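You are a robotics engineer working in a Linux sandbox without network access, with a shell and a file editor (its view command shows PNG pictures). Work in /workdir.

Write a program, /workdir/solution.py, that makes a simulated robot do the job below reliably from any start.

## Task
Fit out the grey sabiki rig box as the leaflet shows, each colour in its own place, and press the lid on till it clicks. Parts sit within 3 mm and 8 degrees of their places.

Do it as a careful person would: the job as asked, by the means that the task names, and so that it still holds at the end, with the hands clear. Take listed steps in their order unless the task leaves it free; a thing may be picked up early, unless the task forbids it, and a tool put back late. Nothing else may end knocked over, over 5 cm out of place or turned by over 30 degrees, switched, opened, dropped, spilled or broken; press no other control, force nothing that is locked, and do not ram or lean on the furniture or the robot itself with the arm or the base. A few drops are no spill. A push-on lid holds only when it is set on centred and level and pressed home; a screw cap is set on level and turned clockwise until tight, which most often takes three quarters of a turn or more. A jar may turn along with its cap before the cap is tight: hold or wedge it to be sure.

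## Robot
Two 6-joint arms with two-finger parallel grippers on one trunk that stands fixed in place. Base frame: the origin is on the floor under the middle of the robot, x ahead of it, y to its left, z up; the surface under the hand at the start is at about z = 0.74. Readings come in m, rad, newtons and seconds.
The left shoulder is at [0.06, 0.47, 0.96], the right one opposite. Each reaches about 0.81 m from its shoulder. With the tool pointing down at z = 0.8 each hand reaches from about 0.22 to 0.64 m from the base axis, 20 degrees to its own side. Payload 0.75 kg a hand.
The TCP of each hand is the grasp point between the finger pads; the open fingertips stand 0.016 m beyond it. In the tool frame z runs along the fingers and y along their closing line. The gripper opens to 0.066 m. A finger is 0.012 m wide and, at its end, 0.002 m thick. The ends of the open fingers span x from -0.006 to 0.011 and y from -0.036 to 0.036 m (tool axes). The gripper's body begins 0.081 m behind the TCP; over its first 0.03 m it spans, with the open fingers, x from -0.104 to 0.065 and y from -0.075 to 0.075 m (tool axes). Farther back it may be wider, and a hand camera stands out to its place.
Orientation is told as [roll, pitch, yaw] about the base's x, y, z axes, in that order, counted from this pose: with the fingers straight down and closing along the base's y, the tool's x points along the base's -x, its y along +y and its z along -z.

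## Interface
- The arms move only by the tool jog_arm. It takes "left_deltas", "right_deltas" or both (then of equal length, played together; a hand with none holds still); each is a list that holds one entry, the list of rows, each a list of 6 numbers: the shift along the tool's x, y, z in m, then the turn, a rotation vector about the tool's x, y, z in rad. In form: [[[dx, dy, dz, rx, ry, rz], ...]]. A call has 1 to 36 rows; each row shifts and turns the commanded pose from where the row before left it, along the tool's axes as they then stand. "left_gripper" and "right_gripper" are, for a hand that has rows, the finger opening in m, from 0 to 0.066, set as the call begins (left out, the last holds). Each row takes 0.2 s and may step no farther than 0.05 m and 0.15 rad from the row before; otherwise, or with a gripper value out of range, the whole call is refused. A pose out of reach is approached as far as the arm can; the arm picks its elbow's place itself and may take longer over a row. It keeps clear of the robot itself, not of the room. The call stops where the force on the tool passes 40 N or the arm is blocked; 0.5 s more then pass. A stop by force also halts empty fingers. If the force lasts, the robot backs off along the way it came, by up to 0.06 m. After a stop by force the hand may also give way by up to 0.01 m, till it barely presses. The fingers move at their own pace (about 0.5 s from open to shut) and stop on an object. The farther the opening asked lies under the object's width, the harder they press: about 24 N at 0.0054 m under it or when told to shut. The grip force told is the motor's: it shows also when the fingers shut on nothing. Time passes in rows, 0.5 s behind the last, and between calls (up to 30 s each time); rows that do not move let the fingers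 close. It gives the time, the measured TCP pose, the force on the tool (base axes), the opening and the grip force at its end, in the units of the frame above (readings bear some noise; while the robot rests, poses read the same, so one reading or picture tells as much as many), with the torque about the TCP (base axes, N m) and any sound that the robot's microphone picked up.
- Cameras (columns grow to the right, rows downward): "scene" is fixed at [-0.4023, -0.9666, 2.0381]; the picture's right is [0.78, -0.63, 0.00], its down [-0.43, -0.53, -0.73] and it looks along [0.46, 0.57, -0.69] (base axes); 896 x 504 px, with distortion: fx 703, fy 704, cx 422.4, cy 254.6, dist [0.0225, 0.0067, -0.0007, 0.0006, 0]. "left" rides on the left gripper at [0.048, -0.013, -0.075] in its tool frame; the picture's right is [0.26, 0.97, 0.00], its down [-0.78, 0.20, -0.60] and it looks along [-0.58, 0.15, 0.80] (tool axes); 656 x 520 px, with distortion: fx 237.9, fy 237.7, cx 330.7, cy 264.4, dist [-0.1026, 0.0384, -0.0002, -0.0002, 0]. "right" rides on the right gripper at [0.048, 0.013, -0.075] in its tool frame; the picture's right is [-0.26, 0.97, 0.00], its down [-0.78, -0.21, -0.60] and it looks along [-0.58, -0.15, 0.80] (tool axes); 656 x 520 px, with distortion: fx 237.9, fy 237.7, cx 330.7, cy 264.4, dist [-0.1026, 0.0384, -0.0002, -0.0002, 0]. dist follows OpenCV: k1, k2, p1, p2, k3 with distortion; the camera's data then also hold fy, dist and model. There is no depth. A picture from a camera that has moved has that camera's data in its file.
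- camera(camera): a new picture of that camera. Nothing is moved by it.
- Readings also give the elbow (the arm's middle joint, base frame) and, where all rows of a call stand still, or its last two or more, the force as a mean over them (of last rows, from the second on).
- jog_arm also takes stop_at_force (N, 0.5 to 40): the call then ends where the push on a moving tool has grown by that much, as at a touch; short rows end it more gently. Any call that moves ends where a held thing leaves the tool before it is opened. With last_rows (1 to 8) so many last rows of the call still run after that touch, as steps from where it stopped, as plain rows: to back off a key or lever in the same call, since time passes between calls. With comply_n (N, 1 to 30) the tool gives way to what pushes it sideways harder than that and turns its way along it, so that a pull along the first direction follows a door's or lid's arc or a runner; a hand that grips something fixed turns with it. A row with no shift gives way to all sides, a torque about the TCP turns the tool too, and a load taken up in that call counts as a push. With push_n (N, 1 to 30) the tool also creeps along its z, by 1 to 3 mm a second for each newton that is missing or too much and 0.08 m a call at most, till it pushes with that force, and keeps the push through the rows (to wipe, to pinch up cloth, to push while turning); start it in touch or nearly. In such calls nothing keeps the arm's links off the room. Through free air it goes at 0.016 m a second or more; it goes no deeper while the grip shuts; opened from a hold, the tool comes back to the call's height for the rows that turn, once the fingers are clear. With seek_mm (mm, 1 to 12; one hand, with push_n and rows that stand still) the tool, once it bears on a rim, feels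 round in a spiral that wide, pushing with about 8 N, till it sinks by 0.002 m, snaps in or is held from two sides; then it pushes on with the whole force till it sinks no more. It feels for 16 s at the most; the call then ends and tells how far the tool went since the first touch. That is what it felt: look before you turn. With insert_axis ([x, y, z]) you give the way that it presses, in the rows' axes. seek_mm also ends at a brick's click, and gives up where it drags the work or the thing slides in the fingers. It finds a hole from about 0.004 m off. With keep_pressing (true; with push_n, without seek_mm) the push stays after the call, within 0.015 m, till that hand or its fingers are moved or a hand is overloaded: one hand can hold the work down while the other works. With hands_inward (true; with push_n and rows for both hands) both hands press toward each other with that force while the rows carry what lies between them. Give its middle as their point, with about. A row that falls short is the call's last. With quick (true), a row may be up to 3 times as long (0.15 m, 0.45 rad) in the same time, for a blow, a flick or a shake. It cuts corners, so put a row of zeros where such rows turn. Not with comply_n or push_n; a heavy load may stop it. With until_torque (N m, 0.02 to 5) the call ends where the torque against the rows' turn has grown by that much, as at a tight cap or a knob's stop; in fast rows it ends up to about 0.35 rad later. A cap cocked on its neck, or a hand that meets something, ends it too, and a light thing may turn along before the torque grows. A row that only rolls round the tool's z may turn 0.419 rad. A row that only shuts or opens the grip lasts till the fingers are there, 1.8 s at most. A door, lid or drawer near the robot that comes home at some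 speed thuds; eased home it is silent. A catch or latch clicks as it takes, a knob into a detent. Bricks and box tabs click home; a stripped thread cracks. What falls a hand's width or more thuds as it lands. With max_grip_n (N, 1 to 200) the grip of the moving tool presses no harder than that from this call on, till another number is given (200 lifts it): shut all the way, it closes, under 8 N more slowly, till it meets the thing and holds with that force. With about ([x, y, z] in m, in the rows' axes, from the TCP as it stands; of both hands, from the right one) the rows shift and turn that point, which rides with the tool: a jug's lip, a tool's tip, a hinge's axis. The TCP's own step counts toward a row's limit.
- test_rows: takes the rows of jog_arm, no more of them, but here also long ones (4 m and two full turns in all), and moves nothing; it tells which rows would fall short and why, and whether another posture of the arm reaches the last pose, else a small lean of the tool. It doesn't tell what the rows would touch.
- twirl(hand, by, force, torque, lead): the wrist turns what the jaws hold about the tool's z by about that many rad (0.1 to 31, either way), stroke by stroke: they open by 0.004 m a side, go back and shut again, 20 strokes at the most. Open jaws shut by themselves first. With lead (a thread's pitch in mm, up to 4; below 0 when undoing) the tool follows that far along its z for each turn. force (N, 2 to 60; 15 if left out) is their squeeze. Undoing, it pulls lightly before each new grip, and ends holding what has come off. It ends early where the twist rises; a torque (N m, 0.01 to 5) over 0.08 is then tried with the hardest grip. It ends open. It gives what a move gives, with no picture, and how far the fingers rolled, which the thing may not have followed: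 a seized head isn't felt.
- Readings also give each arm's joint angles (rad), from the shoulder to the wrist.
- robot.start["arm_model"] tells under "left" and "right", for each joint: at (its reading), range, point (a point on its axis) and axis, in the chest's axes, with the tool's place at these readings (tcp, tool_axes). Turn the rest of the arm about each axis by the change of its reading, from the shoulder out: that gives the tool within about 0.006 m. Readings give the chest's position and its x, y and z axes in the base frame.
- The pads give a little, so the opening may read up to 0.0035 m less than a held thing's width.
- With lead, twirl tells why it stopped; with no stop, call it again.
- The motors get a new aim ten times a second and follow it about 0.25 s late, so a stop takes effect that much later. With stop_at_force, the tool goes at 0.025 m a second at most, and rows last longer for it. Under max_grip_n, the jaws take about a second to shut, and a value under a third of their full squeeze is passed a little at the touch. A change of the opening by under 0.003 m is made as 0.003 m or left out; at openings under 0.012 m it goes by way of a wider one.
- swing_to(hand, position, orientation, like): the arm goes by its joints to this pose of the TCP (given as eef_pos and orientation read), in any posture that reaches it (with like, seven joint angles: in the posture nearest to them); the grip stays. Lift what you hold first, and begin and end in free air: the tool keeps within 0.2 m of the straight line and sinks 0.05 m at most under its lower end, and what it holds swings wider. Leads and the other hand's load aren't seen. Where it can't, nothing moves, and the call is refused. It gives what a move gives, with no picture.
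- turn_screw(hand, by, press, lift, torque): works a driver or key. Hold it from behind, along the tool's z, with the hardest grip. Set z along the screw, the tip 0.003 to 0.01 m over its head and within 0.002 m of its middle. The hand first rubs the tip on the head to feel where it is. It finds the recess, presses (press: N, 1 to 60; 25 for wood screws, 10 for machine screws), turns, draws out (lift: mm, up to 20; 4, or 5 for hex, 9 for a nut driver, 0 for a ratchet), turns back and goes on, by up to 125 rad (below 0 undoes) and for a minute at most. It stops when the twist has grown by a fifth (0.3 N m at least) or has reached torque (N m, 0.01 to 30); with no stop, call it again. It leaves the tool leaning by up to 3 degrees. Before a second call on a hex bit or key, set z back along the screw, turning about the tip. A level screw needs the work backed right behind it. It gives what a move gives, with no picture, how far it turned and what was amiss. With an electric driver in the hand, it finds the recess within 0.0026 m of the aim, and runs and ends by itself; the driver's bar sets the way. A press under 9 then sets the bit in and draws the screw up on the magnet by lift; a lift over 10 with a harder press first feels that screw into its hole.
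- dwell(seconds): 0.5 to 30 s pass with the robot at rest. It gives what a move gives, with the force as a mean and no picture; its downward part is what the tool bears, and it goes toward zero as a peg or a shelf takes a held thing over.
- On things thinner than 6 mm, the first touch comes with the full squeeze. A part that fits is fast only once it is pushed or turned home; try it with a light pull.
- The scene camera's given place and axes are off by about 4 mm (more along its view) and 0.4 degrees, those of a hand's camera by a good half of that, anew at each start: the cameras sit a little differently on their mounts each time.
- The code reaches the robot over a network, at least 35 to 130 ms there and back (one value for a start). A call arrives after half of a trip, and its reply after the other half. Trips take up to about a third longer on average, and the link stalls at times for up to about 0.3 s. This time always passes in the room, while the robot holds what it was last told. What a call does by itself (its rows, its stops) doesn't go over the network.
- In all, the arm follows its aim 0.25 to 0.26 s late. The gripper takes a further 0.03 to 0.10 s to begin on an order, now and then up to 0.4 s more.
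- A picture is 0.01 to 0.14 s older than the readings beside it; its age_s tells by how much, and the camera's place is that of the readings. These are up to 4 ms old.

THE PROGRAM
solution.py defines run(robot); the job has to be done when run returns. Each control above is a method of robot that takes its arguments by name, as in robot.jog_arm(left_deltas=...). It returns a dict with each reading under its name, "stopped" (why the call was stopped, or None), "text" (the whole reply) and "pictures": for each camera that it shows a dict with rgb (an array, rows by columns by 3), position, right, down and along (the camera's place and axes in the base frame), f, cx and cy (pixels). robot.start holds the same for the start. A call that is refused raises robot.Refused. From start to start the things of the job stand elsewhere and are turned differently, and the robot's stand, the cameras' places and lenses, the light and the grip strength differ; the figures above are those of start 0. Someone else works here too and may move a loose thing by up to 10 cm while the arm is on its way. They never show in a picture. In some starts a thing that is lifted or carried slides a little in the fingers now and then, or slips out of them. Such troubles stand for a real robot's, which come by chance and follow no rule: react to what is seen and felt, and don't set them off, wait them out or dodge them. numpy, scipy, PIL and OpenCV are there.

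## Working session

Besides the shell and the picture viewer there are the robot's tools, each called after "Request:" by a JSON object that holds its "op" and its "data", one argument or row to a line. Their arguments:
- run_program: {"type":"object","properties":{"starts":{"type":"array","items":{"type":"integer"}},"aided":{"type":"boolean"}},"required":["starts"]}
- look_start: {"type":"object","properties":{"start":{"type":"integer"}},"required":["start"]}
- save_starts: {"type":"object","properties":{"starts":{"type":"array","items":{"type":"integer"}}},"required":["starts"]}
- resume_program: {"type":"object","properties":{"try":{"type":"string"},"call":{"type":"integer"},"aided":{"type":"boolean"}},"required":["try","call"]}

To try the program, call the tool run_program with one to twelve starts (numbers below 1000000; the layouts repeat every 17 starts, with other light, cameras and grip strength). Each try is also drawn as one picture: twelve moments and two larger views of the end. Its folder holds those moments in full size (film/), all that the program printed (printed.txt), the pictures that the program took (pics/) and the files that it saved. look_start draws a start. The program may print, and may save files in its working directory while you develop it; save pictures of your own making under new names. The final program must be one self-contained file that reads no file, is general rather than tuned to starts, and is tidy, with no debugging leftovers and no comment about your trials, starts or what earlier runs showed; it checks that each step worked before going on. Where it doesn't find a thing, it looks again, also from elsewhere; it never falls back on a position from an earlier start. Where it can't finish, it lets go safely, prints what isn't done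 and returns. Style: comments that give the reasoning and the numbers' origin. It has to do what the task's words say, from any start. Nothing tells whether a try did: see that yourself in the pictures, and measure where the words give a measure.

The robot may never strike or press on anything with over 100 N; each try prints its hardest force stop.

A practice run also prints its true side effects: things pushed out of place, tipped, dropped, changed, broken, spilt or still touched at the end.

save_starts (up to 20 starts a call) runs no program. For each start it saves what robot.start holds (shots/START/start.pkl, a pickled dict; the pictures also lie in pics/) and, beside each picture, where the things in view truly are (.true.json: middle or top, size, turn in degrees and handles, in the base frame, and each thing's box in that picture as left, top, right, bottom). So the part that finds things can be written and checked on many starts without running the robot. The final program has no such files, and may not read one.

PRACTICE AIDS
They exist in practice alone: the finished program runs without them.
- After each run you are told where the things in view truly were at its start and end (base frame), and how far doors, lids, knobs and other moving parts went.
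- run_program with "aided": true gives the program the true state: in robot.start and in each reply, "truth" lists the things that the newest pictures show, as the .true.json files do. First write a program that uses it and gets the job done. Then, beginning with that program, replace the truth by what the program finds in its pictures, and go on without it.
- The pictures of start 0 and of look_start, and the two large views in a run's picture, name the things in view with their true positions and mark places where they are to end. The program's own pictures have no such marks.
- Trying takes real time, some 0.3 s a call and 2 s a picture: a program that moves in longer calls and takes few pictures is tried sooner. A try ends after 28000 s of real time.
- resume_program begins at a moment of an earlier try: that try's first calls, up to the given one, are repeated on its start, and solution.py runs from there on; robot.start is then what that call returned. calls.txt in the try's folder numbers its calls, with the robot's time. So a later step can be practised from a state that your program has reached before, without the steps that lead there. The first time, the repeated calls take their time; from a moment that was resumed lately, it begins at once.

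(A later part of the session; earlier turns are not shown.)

```bash
cd /workdir; cat src/20_vision.py
```

```text
# ------------------------------------------------------------------ pictures

class View:
    """A picture with its lens and the pose of its camera (columns: right, down, along)."""

    def __init__(self, picture):
        self.rgb = np.asarray(picture["rgb"])[:, :, :3].astype(np.float32)
        self.size = np.array(self.rgb.shape[1::-1])
        self.focal = np.array([picture["f"], picture.get("fy", picture["f"])])
        self.middle = np.array([picture["cx"], picture["cy"]])
        self.lens = np.array(picture.get("dist", np.zeros(5)), float)
        axes = np.array([picture["right"], picture["down"], picture["along"]], float).T
        self.told = pose(1000 * np.array(picture["position"]), squared_up(axes))
        self.pose = self.told
        self.hand = []          # the bodies that ride with the camera and hide part of its picture
        self._slopes = {}

    @property
    def eye(self):
        return self.pose[:3, 3]

    def _distort(self, flat):
        k1, k2, p1, p2, k3 = self.lens
        x, y = flat[..., 0], flat[..., 1]
        r = x * x + y * y
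        gain = 1 + r * (k1 + r * (k2 + r * k3))
        return np.stack([x * gain + 2 * p1 * x * y + p2 * (r + 2 * x * x),
                         y * gain + p1 * (r + 2 * y * y) + 2 * p2 * x * y], -1)

    def pixels(self, points):
        local = (points - self.eye) @ self.pose[:3, :3]
        return self._distort(local[..., :2] / np.maximum(local[..., 2:], 1.0)) * self.focal + self.middle

    def rays(self, pixels):
        seen = (np.asarray(pixels, float) - self.middle) / self.focal
        flat = seen.copy()
        for _ in range(12):
            flat += 0.8 * (seen - self._distort(flat))
        return unit(np.concatenate([flat, np.ones_like(flat[..., :1])], -1) @ self.pose[:3, :3].T)

    def at_height(self, pixels, z):
        rays = self.rays(pixels)
        return self.eye + rays * (z - self.eye[2]) / np.minimum(rays[..., 2:], -1e-6)

    def shows(self, pixels, margin=3):
        return ((pixels > margin) & (pixels < self.size - 1 - margin)).all(-1)

    def colours(self, pixels):
        return lookup(self.rgb, pixels)

    def slopes(self, blur):
        """Gradients in x and y of the blurred picture, and that picture (9 channels)."""
        if blur not in self._slopes:
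            soft = cv2.GaussianBlur(self.rgb, (0, 0), blur)
            self._slopes[blur] = [cv2.Sobel(soft, -1, 1, 0, scale=0.125), cv2.Sobel(soft, -1, 0, 1, scale=0.125), soft]
        return self._slopes[blur]


def lookup(image, pixels):
    """Bilinear samples of an image at pixel positions of any shape."""
    pixels = np.asarray(pixels, np.float32)
    flat = pixels.reshape(-1, 2)
    padded = np.zeros((len(flat) // 512 * 512 + 512, 2), np.float32)
    padded[:len(flat)] = flat
    found = cv2.remap(image, padded.reshape(-1, 512, 2), None, cv2.INTER_LINEAR, borderMode=cv2.BORDER_REPLICATE)
    return found.reshape(len(padded), -1)[:len(flat)].reshape(pixels.shape[:-1] + image.shape[2:])


DARK = 12.0     # grey levels added before ratios are taken, so that grain in the shadows is no edge


class Edges:
    """The visible edge points of some bodies, each with the change of colour expected across it.

    Colour changes are ratios, so they hold under any brightness and colour cast.
    """

    def __init__(self, view, bodies, others, most=1200, side=1.2, shun=()):
        points, runs, lots, source = [], [], [], []
        for index, body in enumerate(bodies):
            shape = body.shape
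            facing = ((carry(inverse(body.pose), view.eye) - shape.points) * shape.normals).sum(-1) > 0
            rows = np.flatnonzero((facing[0] != facing[1]) | (facing[0] & shape.sharp))
            points.append(carry(body.pose, shape.points[rows]))
            runs.append(shape.runs[rows] @ body.pose[:3, :3].T)
            lots.append(shape.lots[rows])
            source.append(np.c_[np.full(len(rows), index), rows])
        points, runs, lots, source = map(np.concatenate, (points, runs, lots, source))
        pixels = view.pixels(points)
        along = view.pixels(points + runs) - pixels
        length = np.linalg.norm(along, axis=1)
        inside = view.shows(pixels) & ((points - view.eye) @ view.pose[:3, 2] > 10)
        # About one point in 2 px is all that holds news; about half of those picked turn out hidden.
        pitch = max(2.0, np.minimum(length[inside], 8).sum() / (2 * most))
        rows = np.flatnonzero(inside & (lots < length / pitch))
        everything = list(bodies) + list(others) + list(shun)
        distance = np.linalg.norm(points[rows] - view.eye, axis=1)
        rows = rows[cast(everything, view.eye, unit(points[rows] - view.eye))[0] > distance - 0.4]
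        across = unit(along[rows])[:, ::-1] * [1, -1]
        _, colour, _ = cast(everything, view.eye, view.rays(
            np.concatenate([pixels[rows] + side * across, pixels[rows] - side * across])))
        change = np.subtract(*np.split(np.log(colour + DARK), 2))
        size = np.linalg.norm(change, axis=1)
        keep = size > 0.12
        if shun:
            # Beside a finger the finger's own outline would be taken for the edge.
            probes = np.concatenate([pixels[rows] + (side + 3) * across, pixels[rows] - (side + 3) * across])
            keep &= (cast(shun, view.eye, view.rays(probes))[2] < 0).reshape(2, -1).all(0)
        rows = rows[keep]
        self.points, self.runs, self.source = points[rows], runs[rows], source[rows]
        self.change, self.size = unit(change[keep]), size[keep]

    def __len__(self):
        return len(self.points)

    def in_picture(self, view, motion, pivot):
        """Pixels, their derivatives by a step about the pivot, and the directions across the edges."""
        points = carry(motion, self.points)
        pixels = view.pixels(points)
        by_shift = np.stack([view.pixels(points + 0.1 * axis) - pixels for axis in (X, Y, Z)], -1) / 0.1
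        by_turn = np.cross((points - pivot)[:, None], by_shift)
        across = unit(np.einsum("nij,nj->ni", by_shift, self.runs @ motion[:3, :3].T))[:, ::-1] * [1, -1]
        return pixels, np.concatenate([by_shift, by_turn], -1), across

    def response(self, view, pixels, across, blur):
        """How much the picture at pixels (points x trials x 2) looks like each edge, from 0 to 1, and the raw slope."""
        gx, gy, soft = (lookup(image, pixels) for image in view.slopes(blur))
        nx, ny = across.T.astype(np.float32)[:, :, None, None]
        slope = gx * nx + gy * ny
        change = self.change[:, :, None].astype(np.float32)
        scale = 2.5 * np.hypot(blur, 0.8) / (soft + DARK)       # from the slope at a blurred step to its height
        height = slope * scale
        wanted = (height @ change)[..., 0]
        total = (height ** 2 + ((gy * nx - gx * ny) * scale) ** 2).sum(-1)
        # An edge of another direction or another colour change counts for little.
        strength = np.maximum(wanted, 0) ** 3 / (total + 1e-4)
        half = np.minimum(0.25 * self.size, 0.25)[:, None]
        return strength ** 2 / (strength ** 2 + half ** 2) * view.shows(pixels, 1), (slope @ change)[..., 0]

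    def candidates(self, view, pixels, across, reach, blur):
        """Offsets (px) and strengths of the three best edges within reach across each point."""
        pitch = max(1.0, blur / 1.5)
        offsets = np.arange(-np.ceil(reach / pitch) - 1, np.ceil(reach / pitch) + 2) * pitch
        strength, slope = self.response(view, pixels[:, None] + offsets[:, None] * across[:, None], across, blur)
        before, here, after = slope[:, :-2], slope[:, 1:-1], slope[:, 2:]
        strength = strength[:, 1:-1] * ((here > before) & (here >= after))
        place = offsets[1:-1] + 0.5 * pitch * (before - after) / np.minimum(before + after - 2 * here, -1e-6)
        best = np.argsort(-strength, axis=1)[:, :3]
        return np.take_along_axis(place, best, 1).clip(-99, 99), np.take_along_axis(strength, best, 1)


class Match:
    """Outcome of a fit: the pose, its covariance, and the share of the expected edges that was seen."""

    def __init__(self, where, cov, score, count):
        self.pose, self.cov, self.score, self.count = where, cov, score, count


def rough_steps(view, edges, pivot, cov, blurs, keep):
    """The best few steps from a random search within the covariance, narrowed down blur by blur."""
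    random = np.random.default_rng(0)
    values, vectors = np.linalg.eigh(cov)
    root = vectors * np.sqrt(values.clip(0))
    pixels, slopes, across = edges.in_picture(view, np.eye(4), pivot)
    moves = (slopes @ root).astype(np.float32)
    sway = np.sqrt((moves ** 2).sum(1).mean(0)) + 1e-6          # px moved per standard deviation
    trials = random.normal(size=(900, 6))
    trials[0] = 0
    for blur in blurs:
        places = pixels[:, None].astype(np.float32) + (moves @ trials.T.astype(np.float32)).transpose(0, 2, 1)
        score = edges.response(view, places, across, blur)[0].mean(0) - 0.004 * (trials ** 2).sum(1)
        ranked = trials[np.argsort(-score)]
        best = []
        for trial in ranked[:200]:
            if len(best) < 6 and all(np.linalg.norm((trial - b) * sway) > 1.5 * blur for b in best):
                best.append(trial)
        jitter = random.normal(size=(len(best), 60, 6)) * np.minimum(0.6 * blur / sway, 0.6)
        jitter[:, 0] = 0
        trials = (np.array(best)[:, None] + jitter).reshape(-1, 6)
    return [root @ b for b in best[:keep]]


def refine(view, edges, frame, step, cov, reaches, prior=None):
    """Fit the pose of a frame that carries the edges, starting a step away from it."""
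    information = np.linalg.inv(cov)
    prior = frame if prior is None else prior
    now = nudged(frame, step)
    normal, score = information, 0.0
    if len(edges) < 8:
        return Match(now, cov, score, len(edges))
    for reach in reaches:
        pixels, slopes, across = edges.in_picture(view, now @ inverse(frame), now[:3, 3])
        jacobian = np.einsum("ni,nij->nj", across, slopes)
        place, strength = edges.candidates(view, pixels, across, reach, 0.8 if reach < 7 else 1.5)
        off, step = difference(now, prior), np.zeros(6)
        for width in np.geomspace(reach / 2, max(reach / 5, 0.7), 6):
            miss = place - (jacobian @ step)[:, None]
            weight = strength * np.exp(-0.5 * (miss / width) ** 2)
            weight /= weight.sum(1, keepdims=True) + 0.25
            # Neighbouring points share their errors: together they count as 1 px each, not a fraction.
            scale = 1 / max(width, 1.0) ** 2
            normal = information + scale * jacobian.T @ (weight.sum(1)[:, None] * jacobian)
            step = np.linalg.solve(normal, scale * jacobian.T @ (weight * place).sum(1) - information @ off)
        score = (strength * np.exp(-0.5 * (place - (jacobian @ step)[:, None]) ** 2)).max(1).mean()
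        now = nudged(now, step)
    return Match(now, np.linalg.inv(normal), score, len(edges))


def sway_px(view, edges, pivot, cov):
    """How far the edges may lie off in the picture (root mean square, px)."""
    slopes = edges.in_picture(view, np.eye(4), pivot)[1]
    return np.sqrt(np.einsum("nij,jk,nik->n", slopes, cov, slopes).mean())


def align(view, bodies, others, frame, cov, shun=(), most=1000):
    """Match of the frame that carries the bodies; the bodies themselves are left where they are."""
    edges = Edges(view, bodies, others, most // 2, shun=shun)
    if len(edges) < 8:
        return Match(frame, cov, 0.0, 0)
    sway = sway_px(view, edges, frame[:3, 3], cov)
    steps = [np.zeros(6)]
    if sway > 3:
        blurs = [blur for blur in (8.0, 5.0, 3.0, 1.5) if blur < sway / 2.5] or [1.5]
        coarse = Edges(view, bodies, others, 200, side=max(blurs[0] / 1.5, 1.2), shun=shun)
        if len(coarse) >= 8:
            steps += rough_steps(view, coarse, frame[:3, 3], cov, blurs + [1.5], 3)
    reaches = (8, 4) if sway > 3 else (5,)
    best = max((refine(view, edges, frame, step, cov, reaches) for step in steps), key=lambda m: m.score)
    return best


def fit_body(view, body, others, cov, shun=()):
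    """Match of one body near its pose."""
    rough = align(view, [body], others, body.pose, cov, shun)
    edges = Edges(view, [Body(body.shape, rough.pose)], others, shun=shun)
    return refine(view, edges, rough.pose, np.zeros(6), cov, (4, 2.5), prior=body.pose)


def fit_camera(view, bodies, others, frame, cov, shun=()):
    """Correct the view's pose by bodies that are known to stand still.

    The camera rides on the frame, as do the shunned bodies (the fingers and what they hold);
    all are moved. Returns the match of the frame.
    """
    def ride(world_motion):
        back = inverse(world_motion)
        view.pose = back @ view.pose
        for body in shun:
            body.pose = back @ body.pose
        return back

    now = ride(align(view, bodies, others, frame, cov, shun).pose @ inverse(frame)) @ frame
    edges = Edges(view, bodies, others, 1500, shun=shun)
    match = refine(view, edges, now, np.zeros(6), cov, (4, 2.5), prior=now @ inverse(frame) @ now)
    match.pose = ride(match.pose @ inverse(now)) @ now
    return match
```

```bash
cd /workdir; cat src/00*.py src/30_kit.py src/40_parts.py
```

```text
# ------------------------------------------------------------------ the kit
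# Kit axes: the origin lies on the board under the middle of the box, y runs along the box
# to the robot's left, z is up. Sizes were measured in close pictures of the kit; colours
# are those of a level face in plain light, and only their ratios count.

BACKGROUND, TABLE, BOARD = (150, 140, 130), (108, 122, 98), (222, 176, 122)
GREY, WOOD, BRASS, WHITE = (100, 98, 96), (178, 126, 80), (235, 195, 110), (240, 235, 225)

TABLE_Z, FLOOR_Z, SHOULDER_Z, LIP_Z = -18, 2, 18, 24
BAY_X, DIVIDER_X, WINDER_X = -31.5, -11, 19.5       # the three rows of the box, front to back
SLOT_YS = range(90, -91, -30)
GROOVE_YS, RING_YS = (6, -71), (-16, -49)

# Where the board's holders keep the parts that are not loose.
STAND_X, STAND_YS = -15, range(151, 356, 34)
STRIP_X, STRIP_YS = -155, {8: 270, 7: 190, 6: 310, 5: 230}      # by the sinker's radius
CLIP_X, CLIP_YS = -140, (-20, -65)
RAIL_X, RAIL_Y = 80, -250


def kit_shape():
    """The table, the board with its holders, and the empty box."""
    solids = [block((-245, 500), (-900, 700), (-40, TABLE_Z), TABLE, drawn=False),
              block((-194.6, 104.4), (-379.3, 379.3), (TABLE_Z, 0), BOARD),
              block((-47, 47), (-108, 108), (0, FLOOR_Z), (72, 70, 68), drawn=False),
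              block((STAND_X - 25, STAND_X + 25), (151, 355), (0, 0.1), (85, 68, 48), drawn=False),
              block((STRIP_X - 14.2, STRIP_X + 14.2), (170, 330), (0, 12), WOOD)]
    solids += [spot(r + 1.3, (STRIP_X, y), 12, (50, 35, 25)) for r, y in STRIP_YS.items()]
    for y in RING_YS:
        solids += [lathe([(14.2, FLOOR_Z), (14.2, 14.5)], GREY, (BAY_X, y)), spot(11.9, (BAY_X, y), 14.5, (60, 58, 56))]

    def add(colour, xs, ys, zs):
        solids.append(block(xs, ys, zs, colour))

    for s in (-1, 1):
        def band(middle, near, far):
            return middle + s * near, middle + s * far

        for x, y, zs in ((53.5, 114.5, (0, SHOULDER_Z)), (50, 111, (SHOULDER_Z, LIP_Z))):
            add(GREY, band(0, 47, x), (-y, y), zs)
            add(GREY, (-x, x), band(0, 108, y), zs)
        add(GREY, (-47, -16), band(0, 105, 108), (FLOOR_Z, 16))
        add(GREY, band(DIVIDER_X, 2.9, 4.9), (-108, 108), (FLOOR_Z, 10))
        for y in SLOT_YS:
            add(GREY, (-6, 47), band(y, 8.9, 11), (FLOOR_Z, 20))
        for y in GROOVE_YS:
            add(GREY, (-47, -16), band(y, 2.9, 4.9), (FLOOR_Z, 16))
        add(WOOD, band(0, 54.4, 65.9), (-25, 25), (0, 9))
        add(WOOD, (-25, 25), band(0, 115.5, 127), (0, 9))
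        for e in (-1, 1):
            add(GREY, band(DIVIDER_X, 2.9, 4.9), (e * 104, e * 108), (FLOOR_Z, LIP_Z))
            solids += [spot(3, (s * 60.1, e * 16), 9, BRASS), spot(3, (e * 16, s * 121.2), 9, BRASS)]
            add(WOOD, band(RAIL_X, 2.2, 8), (RAIL_Y + e * 65, RAIL_Y + e * 95), (0, 12))
        add(WOOD, band(STAND_X, 25.4, 33.1), (137.2, 369.4), (0, 13.8))
        for y in STAND_YS:
            add(WOOD, (STAND_X - 25.4, STAND_X + 25.4), band(y, 9.4, 13.2), (0, 14))
        for y in CLIP_YS:
            add(WOOD, (CLIP_X - 17, CLIP_X + 17), band(y, 1.8, 8), (0, 12))
    return Shape(solids)


# ------------------------------------------------------------------ the parts
# A part's own axes have their origin in its middle and lie along the kit's once it is in place.

PAD = np.array([3.8, 0, 11])        # tool axes: the middle of a fingertip's last 10 mm
FULL_GRIP = 200


def spins(axis, count):
    return np.array([turn(axis * angle) for angle in np.arange(count) * 2 * np.pi / count])


def products(first, second):
    return (first[:, None] @ second).reshape(-1, 4, 4)


def step(x=0, y=0, z=0, about_x=0, about_y=0):
    return np.array([x, y, z, about_x * DEG, about_y * DEG, 0])


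class Berth:
    """A pose to set a part down in, with the way there as steps from that pose.

    The steps in 'aims' are lined up by camera in free air; those in 'slides' may touch walls.
    """

    def __init__(self, where, depth, aims=None, slides=None):
        self.pose, self.depth = where, depth
        self.aims = aims or [step(z=depth + 2.5)]
        self.slides = slides or ([step(z=depth - 5)] if depth > 8 else [])

    def at(self, where):
        return Berth(where, self.depth, self.aims, self.slides)


class Part(Body):
    """One thing of the kit: its shape, how it can be held and lie, and where it belongs."""

    def __init__(self, name, solids, berth, holds, turns=(), axis=None, homes=(), squeeze=FULL_GRIP, spare=0):
        super().__init__(Shape(solids), None)
        self.name, self.berth, self.axis, self.homes = name, berth, axis, list(homes)
        self.colour = solids[0].colour
        self.squeeze = squeeze          # N
        self.spare = spare              # mm it may be let fall when the fingers have no room at the very bottom
        self.relays = list(homes)       # where it can wait upright for another grip
        self.host = None                # the part that it sits in
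        self.slack = 0.7                # mm it may be off when it enters its berth
        self.least_score = 0.3          # the share of its edges that has to show
        self.half = np.abs(self.shape.corners).max(0)

        # Twins are the turns that leave the part looking the same.
        flips = np.eye(4)[None]
        for flip in turns:
            flips = products(flips, spins(flip, 2))
        self.twins = flips if axis is None else products(flips, spins(axis, 24))
        self.fine_twins = flips if axis is None else products(flips, spins(axis, 360))

        # A hold is a pad point, a closing line, a width and a cost; the hand may come from any side of it.
        grips = []
        for point, closing, _, _ in holds:
            first = pose(axes=np.c_[np.cross(Z, closing), closing, -Z] if closing[2] == 0 else np.c_[Y, Z, X])
            grips.append(pose(point) @ products(spins(closing, 48) @ first, spins(Z, 2)) @ pose(-PAD))
        self.grips = np.concatenate(grips)
        self.widths, self.grip_costs = np.repeat([hold[2:] for hold in holds], 96, axis=0).T

    @property
    def place(self):
        return self.berth.pose if self.host is None else self.host.pose @ self.berth.pose

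    def twin_nearest(self, target, where):
        twins = target @ self.fine_twins
        return twins[np.einsum("nij,ij->n", twins[:, :3, :3], where[:3, :3]).argmax()]

    def error(self, where, target):
        """Distance (mm) and angle (degrees) from a target."""
        off = difference(where, self.twin_nearest(target, where))
        return np.linalg.norm(off[:3]), np.linalg.norm(off[3:]) / DEG

    def rests(self):
        """The poses in which it can lie on a level top at the origin, twins left out."""
        found = []
        for vector in (0 * X, X, -X, Y, -Y, 2 * X):
            lying = turn(vector * np.pi / 2)
            up = lying[2, :3]
            footprint = np.sort(self.half[np.abs(up) < 0.5])
            height = -(self.shape.corners @ up).min()
            steady = footprint[0] > 0.2 * height and (height <= self.half.max() / 1.2 or up[2] > 0.5)
            if steady and not any((self.twins[:, :3, :3] @ up @ other[2, :3]).max() > 0.99 for other in found):
                found.append(raised(lying, height))
        return found


def plate(half, colour):
    return block(*[(-h, h) for h in half], colour)


def level(degrees):
    return np.array([np.cos(degrees * DEG), np.sin(degrees * DEG), 0])


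# The rack and the short dividers have 0.6 mm of room along x. The box's front wall stands higher than
# the rib across from it, so they go down clear of that wall, are leant against it and slide down it.
def along_front_wall(where, clear, high):
    aims = [step(x=clear, z=z) for z in sorted({high, 22 + 2.5}, reverse=True)]
    return Berth(where, 22, aims, [step(x=clear, z=18.5), step(x=-1.8, z=16.5), step(x=-1.8, z=10), step(x=-1.8, z=4)])


HOLES = {8: -31.5, 7: -9.5, 6: 12.5, 5: 34.5}       # the rack's holes along its length, by the sinker's radius
HOLE_DEPTH = 25


def make_rack():
    solids = [plate((14.9, 45.9, 15), (225, 198, 140))]
    solids += [spot(r + 0.9, (0, y), 15, (70, 55, 35)) for r, y in HOLES.items()]
    holds = [((0, y, z), X, 29.8, cost + abs(y) / 60) for y in (0, -15, 15) for z, cost in ((10.5, 0), (0, 0.5))]
    return Part("sinker rack", solids, along_front_wall(pose((BAY_X, 58, FLOOR_Z + 15)), 2.2, 24.5), holds, spare=4)


def make_sinker(radius, rack):
    solids = [lathe([(radius, -21.5), (radius, 12.5), (radius / 2, 16.5)], (105, 98, 95))]
    holds = [((0, 0, z), level(a), 2 * radius, cost) for a in range(0, 180, 15) for z, cost in ((8.5, 0), (0, 0.5))]
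    berth = Berth(pose((0, HOLES[radius], 15 - HOLE_DEPTH + 21.5)), HOLE_DEPTH)
    sinker = Part(f"{2 * radius} mm sinker", solids, berth, holds, axis=Z, spare=4,
                  homes=[Berth(pose((STRIP_X, STRIP_YS[radius], 3 + 21.5)), 9)])
    sinker.host = rack
    return sinker


def make_long_divider():
    # Its length leaves 0.6 mm at each end. So it goes in tipped: the low end first, with room
    # to spare, and the other follows while the first is kept against its wall.
    berth = Berth(pose((DIVIDER_X, 0, FLOOR_Z + 16)), 22, [step(y=-1.8, z=28.5, about_x=-2.2)],
                  [step(y=-1.8, z=21.5, about_x=-2.2), step(y=2.2, z=21.5, about_x=-2.2),
                   step(y=1.8, z=15), step(y=1, z=4)])
    holds = [((0, y, 9), X, 3, abs(y) / 60) for y in range(-60, 61, 15)]
    return Part("long divider", [plate((1.5, 107.4, 16), WHITE)], berth, holds, turns=(Z, X),
                homes=[Berth(pose((RAIL_X, RAIL_Y, 16)), 12)])


def make_short_divider(groove_y, clip_y):
    holds = [((0, 0, 12.5), Y, 3, 0), ((0, 0, 12.5), X, 29.8, 0.8)]
    return Part("short divider", [plate((14.9, 1.5, 17), WHITE)],
                along_front_wall(pose((BAY_X, groove_y, FLOOR_Z + 17)), 1.3, 35), holds, turns=(Z, X),
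                homes=[Berth(pose((CLIP_X, clip_y, 17)), 12)], spare=7)


def make_carton():
    holds = [((0, 0, z), closing, width, cost) for closing, width in ((X, 28.4), (Y, 26.5))
             for z, cost in ((16.5, 0), (0, 0.3))] + [((0, 0, 0), Z, 48, 1)]
    return Part("snap carton", [plate((14.2, 13.25, 24), (135, 85, 60))], Berth(pose((BAY_X, -90.5, FLOOR_Z + 24)), 22),
                holds, turns=(Z,), squeeze=8)


def make_tube(name, colour, y):
    solids = [lathe([(10.5, -23.5), (10.5, 13.8)], colour), lathe([(11.1, 13.8), (11.1, 23.5)], colour)]
    holds = [((0, 0, z), level(a), width, cost) for a in range(0, 180, 15)
             for z, width, cost in ((18, 22.2, 0), (0, 21, 0.3))] + [((0, 0, 0), Z, 47, 1)]
    return Part(f"{name} bead tube", solids, Berth(pose((BAY_X, y, FLOOR_Z + 23.5)), 12.5), holds, axis=Z, squeeze=15)


WINDERS = {"red": (190, 45, 40), "orange": (235, 115, 40), "yellow": (225, 190, 45), "green": (50, 135, 65),
           "teal": (25, 130, 130), "blue": (40, 85, 165), "purple": (115, 65, 160)}     # in the leaflet's order


def make_winder(name, slot_y):
    """A winder's own z is its axis, which lies along the box."""
    on_edge = rotation(X * np.pi / 2)
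    solids = [lathe([(26.5, 2.2 * s), (26.5, 7.5 * s)], WINDERS[name], facets=48) for s in (-1, 1)]
    solids += [lathe([(25.9, -2.2), (25.9, 2.2)], (185, 180, 160)), lathe([(10.2, -7.55), (10.2, 7.55)], (215, 200, 180))]
    slots = {y: Berth(pose((WINDER_X, y, FLOOR_Z + 26.5), on_edge), 18) for y in SLOT_YS}
    holds = [(17 * level(a), Z, 15, 0) for a in range(0, 360, 30)]
    holds += [((0, 0, 0), level(a), 53, 1) for a in range(0, 180, 15)]
    winder = Part(f"{name} winder", solids, slots[slot_y], holds, turns=(X,), axis=Z,
                  homes=[Berth(pose((STAND_X, y, 26.2), on_edge), 14) for y in STAND_YS])
    winder.relays += slots.values()
    return winder


def make_lid():
    solids = [block((-6.3, 6.3), (-39.4, 39.4), (23, 39), (95, 90, 88)), plate((53.4, 114.2, 23), (190, 165, 140))]
    holds = [((0, y, 32), X, 12.6, abs(y) / 40) for y in range(-30, 31, 10)]
    return Part("lid", solids, Berth(pose((0, 0, SHOULDER_Z + 23)), LIP_Z - SHOULDER_Z), holds, turns=(Z,))


def leaflet_steps():
    """The parts, in the groups and the order of the leaflet's steps 2 to 8."""
    rack = make_rack()
    return [[rack],
            [make_sinker(radius, rack) for radius in HOLES],
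            [make_long_divider()],
            [make_short_divider(*ys) for ys in zip(GROOVE_YS, CLIP_YS)],
            [make_carton(), make_tube("pink", (240, 130, 155), RING_YS[1]), make_tube("green", (130, 205, 70), RING_YS[0])],
            # The far slots first: their winders change hands in a middle slot, which has to be free for that.
            [make_winder(*pair) for pair in zip(WINDERS, SLOT_YS)][::-1],
            [make_lid()]]


def easel_shape():
    """The leaflet: an A3 card that leans back by 29.5 degrees, with its lower edge at the origin."""
    rings = [[(x + dx, y, z) for dx, y in ((0, -210), (0, 210), (3, 210), (3, -210))] for x, z in ((0, 0), (149, 263))]
    return Shape([Solid(rings, (250, 240, 225))])

cat: 'src/00*.py': No such file or directory
```

```bash
cd /workdir; cat src/50_arm.py
```

```text
# ------------------------------------------------------------------ the arms

JOINTS = [0, 1, 3, 4, 5, 6]         # the third of the seven readings belongs to no joint


def about(axis, angles):
    """Rotation matrices about a coordinate axis (0, 1, 2) for an array of angles."""
    i, j = (axis + 1) % 3, (axis + 2) % 3
    result = np.zeros(np.shape(angles) + (3, 3))
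    result[..., axis, axis] = 1
    result[..., i, i] = result[..., j, j] = np.cos(angles)
    result[..., j, i], result[..., i, j] = np.sin(angles), -np.sin(angles)
    return result


class Linkage:
    """The arm as its readings take it to be: waist, shoulder, elbow and a three-axis wrist."""

    def __init__(self, start, side):
        model = start["arm_model"][side]
        shoulder, elbow, wrist, tcp = 1000 * np.array([model["point"][i] for i in (1, 3, 5)] + [model["tcp"]])
        self.shoulder = shoulder + 1000 * np.array(start["chest position"])
        self.upper, self.fore, self.hand = np.linalg.norm([elbow - shoulder, wrist - elbow, tcp - wrist], axis=1)
        self.sense = np.sign(model["axis"][0][2])       # the left arm's rolling joints count the other way
        outward = about(2, self.sense * model["at"][0])[:, 0]
        self.crank = np.arctan2((elbow - shoulder) @ outward, (elbow - shoulder)[2]) - model["at"][1]
        self.limits = np.array(model["range"])[JOINTS].T

    def forward(self, q):
        q = np.moveaxis(q, -1, 0)
        waist = about(2, self.sense * q[0])
        forearm = waist @ about(1, q[1] + q[2])
        axes = forearm @ about(2, self.sense * q[3]) @ about(1, q[4]) @ about(2, self.sense * q[5])
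        result = np.tile(np.eye(4), q.shape[1:] + (1, 1))
        result[..., :3, :3] = axes
        result[..., :3, 3] = (self.shoulder + self.upper * (waist @ about(1, q[1] + self.crank))[..., 2]
                              + self.fore * forearm[..., 2] + self.hand * axes[..., 2])
        return result

    def joints(self, tools):
        """Joint angles with the elbow up; for a pose out of reach, those with the elbow nearly straight."""
        x, y, z = np.moveaxis(tools[..., :3, 3] - self.hand * tools[..., :3, 2] - self.shoulder, -1, 0)
        bend = np.arccos(((x * x + y * y + z * z - self.upper ** 2 - self.fore ** 2)
                          / (2 * self.upper * self.fore)).clip(-1, 0.985))
        waist = np.arctan2(y, x)
        lift = np.arctan2(np.hypot(x, y), z) - np.arctan2(self.fore * np.sin(bend), self.upper + self.fore * np.cos(bend))
        m = np.swapaxes(about(2, waist) @ about(1, lift + bend), -1, -2) @ tools[..., :3, :3]
        return np.stack([self.sense * waist, lift - self.crank, bend + self.crank,
                         self.sense * np.arctan2(m[..., 1, 2], m[..., 0, 2]), np.arccos(m[..., 2, 2].clip(-1, 1)),
                         self.sense * np.arctan2(m[..., 2, 1], -m[..., 2, 0])], -1)


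class Calibration:
    """Where the hand truly is in kit axes for given joint readings, learnt from the pictures.

    A Kalman filter holds 18 errors: of the arm's footing, of each joint's zero and of the hand on the wrist.
    """

    ENCODER = 0.45e-3       # rad; the joints read in steps of 1.5 mrad
    DRIFT = 0.25e-3         # rad per picture, for what the 18 errors do not explain

    def __init__(self, links, kit_in_base, q):
        self.links = links
        self.footing = inverse(kit_in_base) @ pose(links.shoulder)
        self.errors, self.cov = np.zeros(18), np.zeros((18, 18))
        # The hand is degrees off in its bearing but only millimetres in its place, so at a usual
        # posture the errors cancel, except for the 12 mm to which the scene camera finds the kit.
        cancel = np.eye(18)
        cancel[:3, 3:] = -self._linear(q)[0][:3, 3:]
        root = cancel * np.r_[[12.0] * 3, [0.015] * 3, [0.04] * 6, [3.0] * 3, [0.01] * 3]
        self.cov = self.doubt = root @ root.T

    def _ends(self, errors):
        return nudged(self.footing, errors[:6]) @ pose(-self.links.shoulder), nudged(np.eye(4), errors[12:])

    def tool(self, q, errors=None):
        errors = self.errors if errors is None else errors
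        foot, tip = self._ends(errors)
        return foot @ self.links.forward(q + errors[6:12]) @ tip

    def joints(self, tools):
        foot, tip = self._ends(self.errors)
        return self.links.joints(inverse(foot) @ tools @ inverse(tip)) - self.errors[6:12]

    def _linear(self, q):
        """The tool's derivatives by the errors, and the covariance of its pose."""
        now = self.tool(q)
        slopes = np.array([difference(self.tool(q, self.errors + 1e-5 * e), now) for e in np.eye(18)]).T / 1e-5
        by_joints = slopes[:, 6:12]
        return slopes, slopes @ self.cov @ slopes.T + self.ENCODER ** 2 * by_joints @ by_joints.T + spread(0.15, 0.03)

    def spread(self, q):
        return self._linear(q)[1]

    def learn(self, q, match):
        """Take over a match that was made with spread(q) as its prior."""
        slopes, prior = self._linear(q)
        gain = self.cov @ slopes.T @ np.linalg.inv(prior)
        aim = nudged(self.tool(q), slopes @ gain @ difference(match.pose, self.tool(q)))
        self.errors = self.errors + gain @ difference(match.pose, self.tool(q))
        self.errors = self.errors + gain @ difference(aim, self.tool(q))        # what the linear step left over
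        self.cov = self.cov - gain @ (prior - match.cov) @ gain.T
        self.cov[6:12, 6:12] += self.DRIFT ** 2 * np.eye(6)

    def loosen(self, share):
        self.cov = self.cov + share ** 2 * self.doubt


def finger_shape(side):
    """A finger in tool axes with its tip on y = 0, from its outline in the hand's camera.

    Only its outer part is plain enough to be matched; the rest just hides what lies behind it.
    """
    def ring(z, x0, x1, y0, y1):
        return [(x0, side * y0, z), (x1, side * y0, z), (x1, side * y1, z), (x0, side * y1, z)]

    waist = ring(-18, -13.3, 15.6, 3.2, 15.6)
    return Shape([Solid([ring(15.7, -1.2, 8.8, 0, 1.1), waist], (0, 0, 0)),
                  Solid([waist, ring(-52, -26, 23, 6.5, 31)], (0, 0, 0), drawn=False),
                  Solid([ring(-38, -20, 19, 5.5, 26), ring(-50, -26, 28, 6, 33), ring(-85, -26, 28, 6, 33)],
                        (0, 0, 0), drawn=False)])


FINGERS = {side: finger_shape(side) for side in (-1, 1)}
TIPS = np.array([(3.8, -8, 15.7), (3.8, 8, 15.7)])      # tool axes: two points between the fingertips
WIDE_OPEN = 66.0
TOOL_DOWN = np.diag([-1.0, 1.0, -1.0])


def eased(count):
    """Shares of a way that start and end gently."""
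    share = np.arange(1, count + 1) / count
    return (share + share ** 2 * (3 - 2 * share)) / 2


class Arm:
    """One arm, moved in kit axes in spite of its soft, sticky joints.

    A joint rests anywhere within PLAY of its command plus a sag, and when it moves it trails by PLAY.
    So commands lead by that much. PLAY is from step tests; the sag is learnt anew at each move.
    """

    PLAY = 1e-3 * np.array([3.5, 17, 9, 1, 4.5, 3])
    LEAST_TURN = 0.012      # rad; the arm does not follow a smaller change of its commanded bearing
    TURN_ERROR = 0.6        # mm that the fingers typically end off after a larger one

    def __init__(self, robot, side):
        self.robot, self.side = robot, side
        self.links = Linkage(robot.start, side)
        self.calibration, self.random = None, np.random.default_rng(0)
        # Parked, the hand hangs over its own end of the board, out of the other's way.
        self.parked = self.links.joints(pose((300, 330 if side == "left" else -330, 1000), TOOL_DOWN))
        self.sag = 1e-3 * np.array([0, 9, -3, 5, 4, 0])
        self.read(robot.start)
        self.aim = self.links.forward(self.q - self.sag)        # the commanded pose, in the base frame
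        told = pose(1000 * np.array(robot.start[side + "_eef_pos"]),
                    Rotation.from_euler("xyz", robot.start[side + "_orientation"]).as_matrix() @ TOOL_DOWN)
        self.mount = inverse(told) @ View(robot.start["pictures"][side]).told
        self.load = None        # the part in the fingers,
        self.in_hand = None     # its pose in tool axes
        self.width = self.held_gap = None       # its width between the pads, and what the opening reads on it

    def read(self, reply):
        self.reply = reply
        self.q = np.array(reply[self.side + "_joint angles"])[JOINTS]
        self.gap = 1000 * reply[self.side + "_finger_gap"]

    @property
    def tool(self):
        return self.calibration.tool(self.q)

    def fingers(self, tool):
        return [Body(shape, tool @ pose(side * self.gap / 2 * Y)) for side, shape in FINGERS.items()]

    def carried(self, tool):
        """The fingers and what they hold."""
        return self.fingers(tool) + ([Body(self.load.shape, tool @ self.in_hand)] if self.load else [])

    def swing(self, q):
        """Go to a posture by an absolute command, after which the commanded pose is known for sure."""
        aim = self.links.forward(q)
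        angles = Rotation.from_matrix(aim[:3, :3] @ TOOL_DOWN).as_euler("xyz")
        self.read(self.robot.swing_to(hand=self.side, position=(aim[:3, 3] / 1000).tolist(),
                                      orientation=angles.tolist(), like=np.insert(q, 2, 0).tolist()))
        self.aim = aim

    def send(self, aims, opening=None, **options):
        """Command these poses one after the other. Returns why the arm stopped short, or None."""
        rows, before = [], self.aim
        for aim in aims:
            way = difference(aim, before)
            count = int(max(np.linalg.norm(way[:3]) / 49, np.linalg.norm(way[3:]) / 0.147)) + 1
            for _ in range(count):
                rows.append(np.r_[way[:3] @ before[:3, :3] / 1000, way[3:] @ before[:3, :3]] / count)
                before = nudged(before, way / count)
        if opening is not None:
            options[self.side + "_gripper"] = float(np.clip(opening, 0, WIDE_OPEN)) / 1000
        for first in range(0, len(rows), 36):
            self.read(self.robot.jog_arm(**{self.side + "_deltas": [np.array(rows[first:first + 36]).tolist()]}, **options))
            if self.reply["stopped"]:
                self.aim = self.links.forward(self.q - self.sag)
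                return self.reply["stopped"]
        self.aim = before
        return None

    def _leading(self, goal, now, command):
        """The joint command that brings the joints from now to the goal."""
        return np.where(np.abs(goal - now) < 0.4e-3, command, goal - self.sag + self.PLAY * np.sign(goal - now))

    def _learn_sag(self, before, last_way):
        lag = self.q - self.links.joints(self.aim)
        moved = (np.abs(self.q - before) > 2.5e-3) & (last_way * (self.q - before) > 0)
        sag = np.where(moved, lag + self.PLAY * np.sign(last_way), self.sag.clip(lag - self.PLAY, lag + self.PLAY))
        self.sag += 0.7 * (sag - self.sag)

    def follow(self, tools, **options):
        """Go through these tool poses in free air, one a row."""
        before = now = self.q
        command, aims, way = self.links.joints(self.aim), [], np.zeros(6)
        for goal in self.calibration.joints(np.array(tools)):
            command = self._leading(goal, now, command)
            aims.append(self.links.forward(command))
            moving = np.abs(goal - now) >= 0.4e-3
            way, now = np.where(moving, goal - now, way), np.where(moving, goal, now)
        stopped = self.send(aims + aims[-1:], **options)
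        if not stopped:
            self._learn_sag(before, way)
        return stopped

    def _expected(self, aims):
        """Where the joints come to rest under these commands."""
        middle = self.links.joints(aims) + self.sag
        return self.q.clip(middle - self.PLAY, middle + self.PLAY)

    def _aim_for(self, goal, points):
        """The command that brings the points (tool axes) nearest to where the goal has them.

        Any change of the commanded bearing comes out some mrad wrong, so a mere shift is preferred.
        The best one is sought by trial, since joints that stay within their play do not move at all.
        """
        turned = self.links.forward(self._leading(self.calibration.joints(goal), self.q, self.links.joints(self.aim)))
        points = np.c_[np.vstack([points, points.mean(0) - 60 * Z]), np.ones(len(points) + 1)].T
        best, least = turned[:3, 3] + self.links.hand * (self.aim - turned)[:3, 2], np.inf
        for reach in (4, 2, 0.8, 0.3):
            aims = np.tile(self.aim, (400, 1, 1))
            aims[:, :3, 3] = best + reach * self.random.normal(size=(400, 3)) * (np.arange(400) > 0)[:, None]
            off = ((self.calibration.tool(self._expected(aims)) - goal) @ points)[:, :3] * [[1], [1], [0.4]]
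            cost = np.sqrt((off ** 2).sum(1).mean(1)) + 0.02 * np.linalg.norm(aims[:, :3, 3] - self.aim[:3, 3], axis=1)
            best, least = aims[cost.argmin(), :3, 3], np.sqrt((off[cost.argmin()] ** 2).sum(0).mean())
        if least < self.TURN_ERROR or np.linalg.norm(difference(turned, self.aim)[3:]) < self.LEAST_TURN:
            return pose(best, self.aim[:3, :3])
        return turned

    def shift(self, goal, points=TIPS, pace=8.0, touching=False, **options):
        """A short straight move, at about 'pace' mm a row."""
        before, way = self.q, difference(goal, self.tool)
        final = self._aim_for(goal, points)
        moves = self._expected(final) - before
        count = int(max(np.linalg.norm(way[:3]) / pace, np.linalg.norm(way[3:]) / 0.1)) + 1
        # Joints that turn round first take up their play; that is done at once, the rest evenly.
        first = self.links.forward(self.links.joints(final) - moves)
        rest = difference(first, final)
        if np.array_equal(final[:3, :3], self.aim[:3, :3]):
            rest = np.r_[rest[:3] + self.links.hand * (final - first)[:3, 2], 0, 0, 0]
        aims = [nudged(final, (1 - share) * rest) for share in np.arange(1, count + 1) / count]
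        stopped = self.send(aims + [final], **options)
        if not stopped and not touching:
            self._learn_sag(before, moves)
        return stopped

    def miss(self, goal, points):
        """The farthest that any of the points (tool axes) lies from where the goal has it: sideways, and in height."""
        off = carry(self.tool, points) - carry(goal, points)
        return np.linalg.norm(off[:, :2], axis=1).max(), np.abs(off[:, 2]).max()

    def settle(self, goal, points, within, tries=5):
        """Correct the pose by the joint readings till the points lie within so many mm of their goals."""
        for _ in range(tries):
            sideways, height = self.miss(goal, points)
            if sideways <= within and height <= within + 0.8:
                return True
            self.shift(goal, points)
        return self.miss(goal, points)[0] <= within

    def set_fingers(self, opening, **options):
        self.send([self.aim] * 2, opening, **options)
```

```bash
cd /workdir; cat src/60_plan.py src/70_find.py
```

```text
# ------------------------------------------------------------------ room for the hand

class Terrain:
    """The height of whatever stands on the table, on a grid of 1 mm in kit axes."""

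    CORNER, SIZE = np.array([-320, -600]), (720, 1200)

    def __init__(self, bodies, base=None):
        self.heights = np.full(self.SIZE, TABLE_Z, np.float32) if base is None else base.heights.copy()
        self._grown = {}
        for body in bodies:
            for solid in body.shape.solids:
                self._add(solid, body.pose)

    def _add(self, solid, where):
        corners = carry(where, solid.corners)[:, :2] - self.CORNER
        low, high = np.floor(corners.min(0)).clip(0, self.SIZE).astype(int), np.ceil(corners.max(0) + 1).clip(0, self.SIZE).astype(int)
        x, y = np.ogrid[low[0]:high[0], low[1]:high[1]]
        normals = solid.normals @ where[:3, :3].T
        offsets = solid.offsets + normals @ where[:3, 3] - normals[:, :2] @ self.CORNER
        top, bottom = np.full((x.size, y.size), np.inf), np.full((x.size, y.size), -np.inf)
        for (a, b, c), offset in zip(normals, offsets):
            # Steep faces are pushed out by a third of a cell, so that thin plates leave no gaps.
            limit = (offset + 0.3 * np.hypot(a, b) - a * x - b * y) / (c if abs(c) > 1e-6 else 1e-6)
            top, bottom = (top, np.maximum(bottom, limit)) if c < -1e-6 else (np.minimum(top, limit), bottom)
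        patch = self.heights[low[0]:high[0], low[1]:high[1]]
        patch[:] = np.where(top > bottom, np.maximum(patch, top), patch)

    def grown(self, margin):
        if margin not in self._grown:
            offsets = np.arange(-int(margin), int(margin) + 1)
            disc = (np.hypot(*np.meshgrid(offsets, offsets)) <= margin).astype(np.uint8)
            self._grown[margin] = cv2.dilate(self.heights, disc)
        return self._grown[margin]

    def under(self, points, margin):
        """The greatest height within the margin of each point."""
        cells = np.rint(points[..., :2] - self.CORNER).astype(np.int32)
        return self.grown(margin)[cells[..., 0].clip(0, self.SIZE[0] - 1), cells[..., 1].clip(0, self.SIZE[1] - 1)]

    def room(self, poses, points, margin):
        """For each pose, how far the points that it carries stay above the terrain."""
        placed = points.astype(np.float32) @ np.swapaxes(poses[:, :3, :3], 1, 2).astype(np.float32) + poses[:, None, :3, 3].astype(np.float32)
        return (placed[..., 2] - self.under(placed, margin)).min(1)


def finger_points(opening, width):
    """Points on both fingers when open, and on their tips when shut on this width."""
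    points = []
    for back in (0, 2.5, 5, 8, 12, 17, 23, 30, 38, 47, 57, 68):
        xs = np.linspace(-1.2 - 0.36 * back, 8.8 + 0.2 * back + 6 * (back > 55), 4 + int(back > 10) + int(back > 25))
        points += [(x, opening / 2 + 1.1 + 0.43 * back, 15.7 - back) for x in xs]
        points += [(x, width / 2 + 0.1 * back + 0.5, 15.7 - back) for x in xs[[0, -1]]]
    return np.vstack([points, np.multiply(points, [1, -1, 1])])


def body_points():
    """Points on the gripper's body, within the robot's data and as the scene camera shows it.

    The fingers' rail is wide but shallow; the camera stands out in front and a narrow housing behind.
    """
    points = [(x, y, z) for x, z in ((-32, -111), (-32, -81), (-16, -81), (0, -81), (16, -81), (32, -81), (32, -111))
              for y in np.linspace(-75, 75, 11)]
    points += [(x, y, z) for x, z in ((42, -74), (58, -66), (68, -76), (68, -95)) for y in np.linspace(-28, 28, 5)]
    points += [(x, y, z) for x, z in ((-62, -110), (-76, -104), (-90, -98), (-104, -92), (-110, -104), (-116, -118))
               for y in np.linspace(-24, 24, 4)]
    points += [(60 * np.cos(a), 60 * np.sin(a), z) for a in np.arange(12) * np.pi / 6 for z in (-150, -200, -240)]
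    return np.array(points)


BODY_POINTS = body_points()

# From roomy to tight: the gap at each side of the part, the gap around the fingers, and a cost.
FITS = ((7, 5, 0), (5, 3.5, 0.1), (3.5, 2.5, 0.3), (2.5, 1.5, 0.7), (2, 0.9, 1.5))
TRAVEL_Z = 72       # above all that stands on the board; the lid's handle is the highest at 62


def opening_for(width, gap):
    return min(max(width + 2 * gap, 13), WIDE_OPEN)     # the fingers reach less than 12 mm only by a detour


def posture_cost(arm, tools):
    q = arm.calibration.joints(tools)
    low, high = arm.links.limits
    allowed = ((q > low + 0.12) & (q < high - 0.12)).all(1) & (q[:, 2] > 0.55) & (q[:, 4] > 0.3)
    # Near a straight elbow or wrist, small moves of the hand need large ones of the joints.
    cost = 4 * (0.9 - q[:, 2]).clip(0) ** 2 + 4 * (0.6 - q[:, 4]).clip(0) ** 2 + 0.02 * np.abs(q[:, 5])
    return np.where(allowed, cost, np.inf)


def rate(arm, terrain, tools, width, spare=0):
    """The cost of having the hand at each of these poses around a part, and the opening to use there."""
    cost = posture_cost(arm, tools) + 0.5 * (np.arccos(-tools[:, 2, 2].clip(-1, 1)) / (45 * DEG)) ** 2
    cost += 1.5 * (tools[:, 2, :3] @ arm.mount[:3, 2] + 0.75).clip(0) ** 2      # a camera that looks down sees best
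    opening = np.zeros(len(tools))
    rows = np.flatnonzero(np.isfinite(cost))
    overhead = pose(40 * Z) @ tools[rows]
    room = terrain.room(tools[rows], BODY_POINTS, 9)
    cost[rows] += np.where((room > 3) & np.isfinite(posture_cost(arm, overhead)), (1 - room / 20).clip(0) ** 2, np.inf)
    rows = np.flatnonzero(np.isfinite(cost))
    for gap, margin, price in FITS:
        lifted = raised(np.eye(4), spare) @ tools[rows]
        fits = terrain.room(lifted, finger_points(opening_for(width, gap), width), margin) > 0.8
        cost[rows[fits]] += price
        opening[rows[fits]] = opening_for(width, gap)
        rows = rows[~fits]
    cost[rows] = np.inf
    return cost, opening


def rate_grips(arm, terrain, part, poses, spare=0):
    """The cost of each of the part's grips (columns) at each of its poses (rows)."""
    cost = np.full((len(poses), len(part.grips)), np.inf)
    ups = poses[:, 2, :3]
    # The hand comes straight down, so the fingers have to close about level, and it leans 60 degrees at most.
    fair = (ups @ part.grips[:, :3, 2].T < -0.49) & (np.abs(ups @ part.grips[:, :3, 1].T) < 0.3) & clear_grips(part)
    for width in np.unique(part.widths):
        rows, columns = np.nonzero(fair & (part.widths == width))
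        if len(rows):
            tools = poses[rows] @ part.grips[columns]
            keys = np.rint(tools[:, :3].reshape(-1, 12) * np.tile([200, 200, 200, 5], 3) + 0.123) @ np.sqrt(np.arange(2, 14) + 0.37)
            _, firsts, copies = np.unique(keys, return_index=True, return_inverse=True)
            cost[rows, columns] = rate(arm, terrain, tools[firsts], width, spare)[0][copies] + part.grip_costs[columns] / 2
    return cost


@functools.cache
def clear_grips(part):
    """Which grips keep the gripper's body 4 mm off the part itself."""
    points = BODY_POINTS @ np.swapaxes(part.grips[:, :3, :3], 1, 2) + part.grips[:, None, :3, 3]
    low, high = part.shape.corners.min(0) - 4, part.shape.corners.max(0) + 4
    near = ((points > low) & (points < high)).all(-1)
    inside = np.zeros_like(near)
    for solid in part.shape.solids:
        inside[near] |= (points[near] @ solid.normals.T - solid.offsets < 4).all(-1)
    return ~inside.any(1)


class Route:
    """The cheapest way of a part to its place: with one grip, or set down and taken anew up to twice."""

    REGRIP = 2.0

    def __init__(self, part, arms, terrain):
        self.part, self.arms, self.terrain = part, arms, terrain
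        self.berths = [part.berth.at(where) for where in part.place @ part.twins]
        # A part from a holder keeps the bearing that it has there, which is the leaflet's.
        self.to_go = np.where(np.arange(len(self.berths)) > 0, 0.4 * bool(part.homes), 0.0)
        self.finals = len(self.berths)
        self.placing = self._rate(self.berths, part.spare)
        self.widened = False

    def _rate(self, berths, spare):
        poses = np.array([berth.pose for berth in berths])
        return np.array([rate_grips(arm, self.terrain, self.part, poses, spare) for arm in self.arms])

    def _free_spots(self):
        """The four roomiest spots on the bare board."""
        bare = cv2.distanceTransform((np.abs(self.terrain.heights) < 0.5).astype(np.uint8), cv2.DIST_L2, 5)
        for _ in range(4):
            cell = np.unravel_index(bare.argmax(), bare.shape)
            yield np.r_[cell + Terrain.CORNER, 0], bare[cell]
            cv2.circle(bare, (int(cell[1]), int(cell[0])), 80, 0, -1)

    def _add_stops(self):
        part, stops = self.part, []
        for berth in part.relays:
            if self.terrain.under(berth.pose[:3, 3], 0) < berth.pose[2, 3] - 8:     # no other part sits there
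                stops += [berth.at(where) for where in berth.pose @ part.twins]
        if not part.relays or part.host is not None:
            for spot_at, room in self._free_spots():
                stops += [Berth(pose(spot_at) @ spin @ rest, 0) for rest in part.rests() for spin in spins(Z, 24)
                          if np.linalg.norm((rest[:3, :3] @ part.half)[:2]) + 5 < room]
        self.widened = True
        if not stops:
            return
        costs = self._rate(stops, 0)
        self.berths += stops
        self.placing = np.concatenate([self.placing, costs], 1)
        self.to_go = np.r_[self.to_go, np.full(len(stops), np.inf)]
        for _ in range(2):
            self.to_go[self.finals:] = self.REGRIP + (costs + self._onward()[:, None]).min((0, 2))

    def _onward(self):
        """For each arm and grip, the cost of all that follows the pick."""
        return (self.placing + self.to_go[:, None]).min(1)

    def pick(self, favoured=None):
        """The arm and the number of the grip to take the part with from where it is now, or None."""
        cost = self._rate([Berth(self.part.pose, 0)], 0)[:, 0]
        if favoured is not None:
            cost[self.arms.index(favoured[0]), favoured[1]] -= 0.5
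        if (cost + self._onward()).min() > self.REGRIP + 0.5 and not self.widened:
            self._add_stops()
        total = cost + self._onward()
        arm, grip = np.unravel_index(total.argmin(), total.shape)
        self.cost = total.min()
        return (self.arms[arm], grip) if np.isfinite(total.min()) else None

    def berth_for(self, arm, in_hand, width):
        """The berth to bring the part to as it sits in the hand, and whether that is its place; or None."""
        tools = np.array([berth.pose for berth in self.berths]) @ inverse(in_hand)
        total = self.to_go.copy()
        for rows, spare in ((slice(self.finals), self.part.spare), (slice(self.finals, None), 0)):
            total[rows] += rate(arm, self.terrain, tools[rows], width, spare)[0]
        total[(tools[:, 2, 2] > -0.45) | (np.abs(tools[:, 2, 1]) > 0.3)] = np.inf
        if np.isfinite(total.min()):
            return self.berths[total.argmin()], total.argmin() < self.finals
        if not self.widened:
            self._add_stops()
            return self.berth_for(arm, in_hand, width)
        return None


# ------------------------------------------------------------------ finding things

def locate_kit(view, kit):
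    """The kit's pose in the base frame from the scene camera, or None. The view is left in kit axes."""
    # It lies within the arms' reach on the table, whose top is at 740 mm, and faces the robot.
    seeds = [pose((450, y, 740 - TABLE_Z), rotation(Z * yaw * DEG)) for y in (0, -90, 90) for yaw in range(-30, 31, 10)]
    view.pose = view.told
    best = max((align(view, [Body(kit.shape, seed)], [], seed, spread((60, 60, 5), (0.3, 0.3, 4))) for seed in seeds),
               key=lambda match: match.score)
    view.pose = inverse(best.pose) @ view.told
    if fit_camera(view, [kit], [], np.eye(4), spread(6, 0.5)).score < 0.25:
        return None
    return view.told @ inverse(view.pose)


def locate_easel(view, kit):
    """The leaflet's easel, which stands somewhere behind the board, or None."""
    shape = easel_shape()
    best = max((fit_body(view, Body(shape, pose((165, y, TABLE_Z + 1))), [kit], spread((25, 40, 0.5), (0.1, 0.3, 6)))
                for y in (-120, -40, 40, 120)), key=lambda match: match.score)
    return Body(shape, best.pose) if best.score > 0.35 else None


class Tints:
    """Tells how much the pixels of a view look like a colour, in the light that the kit is seen in."""

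    PITCH = 4       # px between the rays that sample the known bodies

    def __init__(self, view, bodies):
        self.view = view
        columns, rows = (np.arange((self.PITCH - 1) / 2, size, self.PITCH) for size in view.size)
        pixels = np.stack(np.meshgrid(columns, rows), -1)
        _, colour, owner = cast(bodies + view.hand, view.eye, view.rays(pixels.reshape(-1, 2)))
        seen = view.colours(pixels.reshape(-1, 2))
        board = (colour == BOARD).all(1)
        self.gain = np.median(seen[board] / colour[board], 0) if board.sum() > 30 else np.ones(3)
        self.logs = np.log(cv2.GaussianBlur(view.rgb, (0, 0), 0.7) + DARK)
        self.expected = np.log(np.minimum(colour * self.gain, 255) + DARK).reshape(pixels.shape[:2] + (3,)).astype(np.float32)
        hidden = cv2.dilate((owner >= len(bodies)).reshape(pixels.shape[:2]).astype(np.float32), np.ones((3, 3)))
        self.free = 1 - cv2.resize(hidden, tuple(view.size))

    def _likeness(self, logs, colour):
        ratio = logs - np.log(np.minimum(self.gain * colour, 255) + DARK).astype(np.float32)
        shade = ratio.mean(-1)
        tint = ((ratio - shade[..., None]) ** 2).sum(-1)
        # Shadows and side faces are darker by up to half; strong colours vary the most in their tint.
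        width = 0.1 + 0.12 * np.log(colour + DARK).std()
        return (1 / (1 + tint / width ** 2 + ((shade + 0.2) / 0.45) ** 2) ** 1.5).astype(np.float32)

    def like(self, colour):
        return self._likeness(self.logs, colour) * self.free

    def new(self, colour):
        """The likeness, played down where a known body of that colour is expected."""
        return self.like(colour) * (1 - 0.6 * cv2.resize(self._likeness(self.expected, colour), tuple(self.view.size)))


def resting(shift, yaw, lean=0.5, height=0.4):
    """The covariance of a part that stands on something level."""
    return spread((shift, shift, height), (lean, lean, yaw))


def search(view, part, others, terrain):
    return None
```

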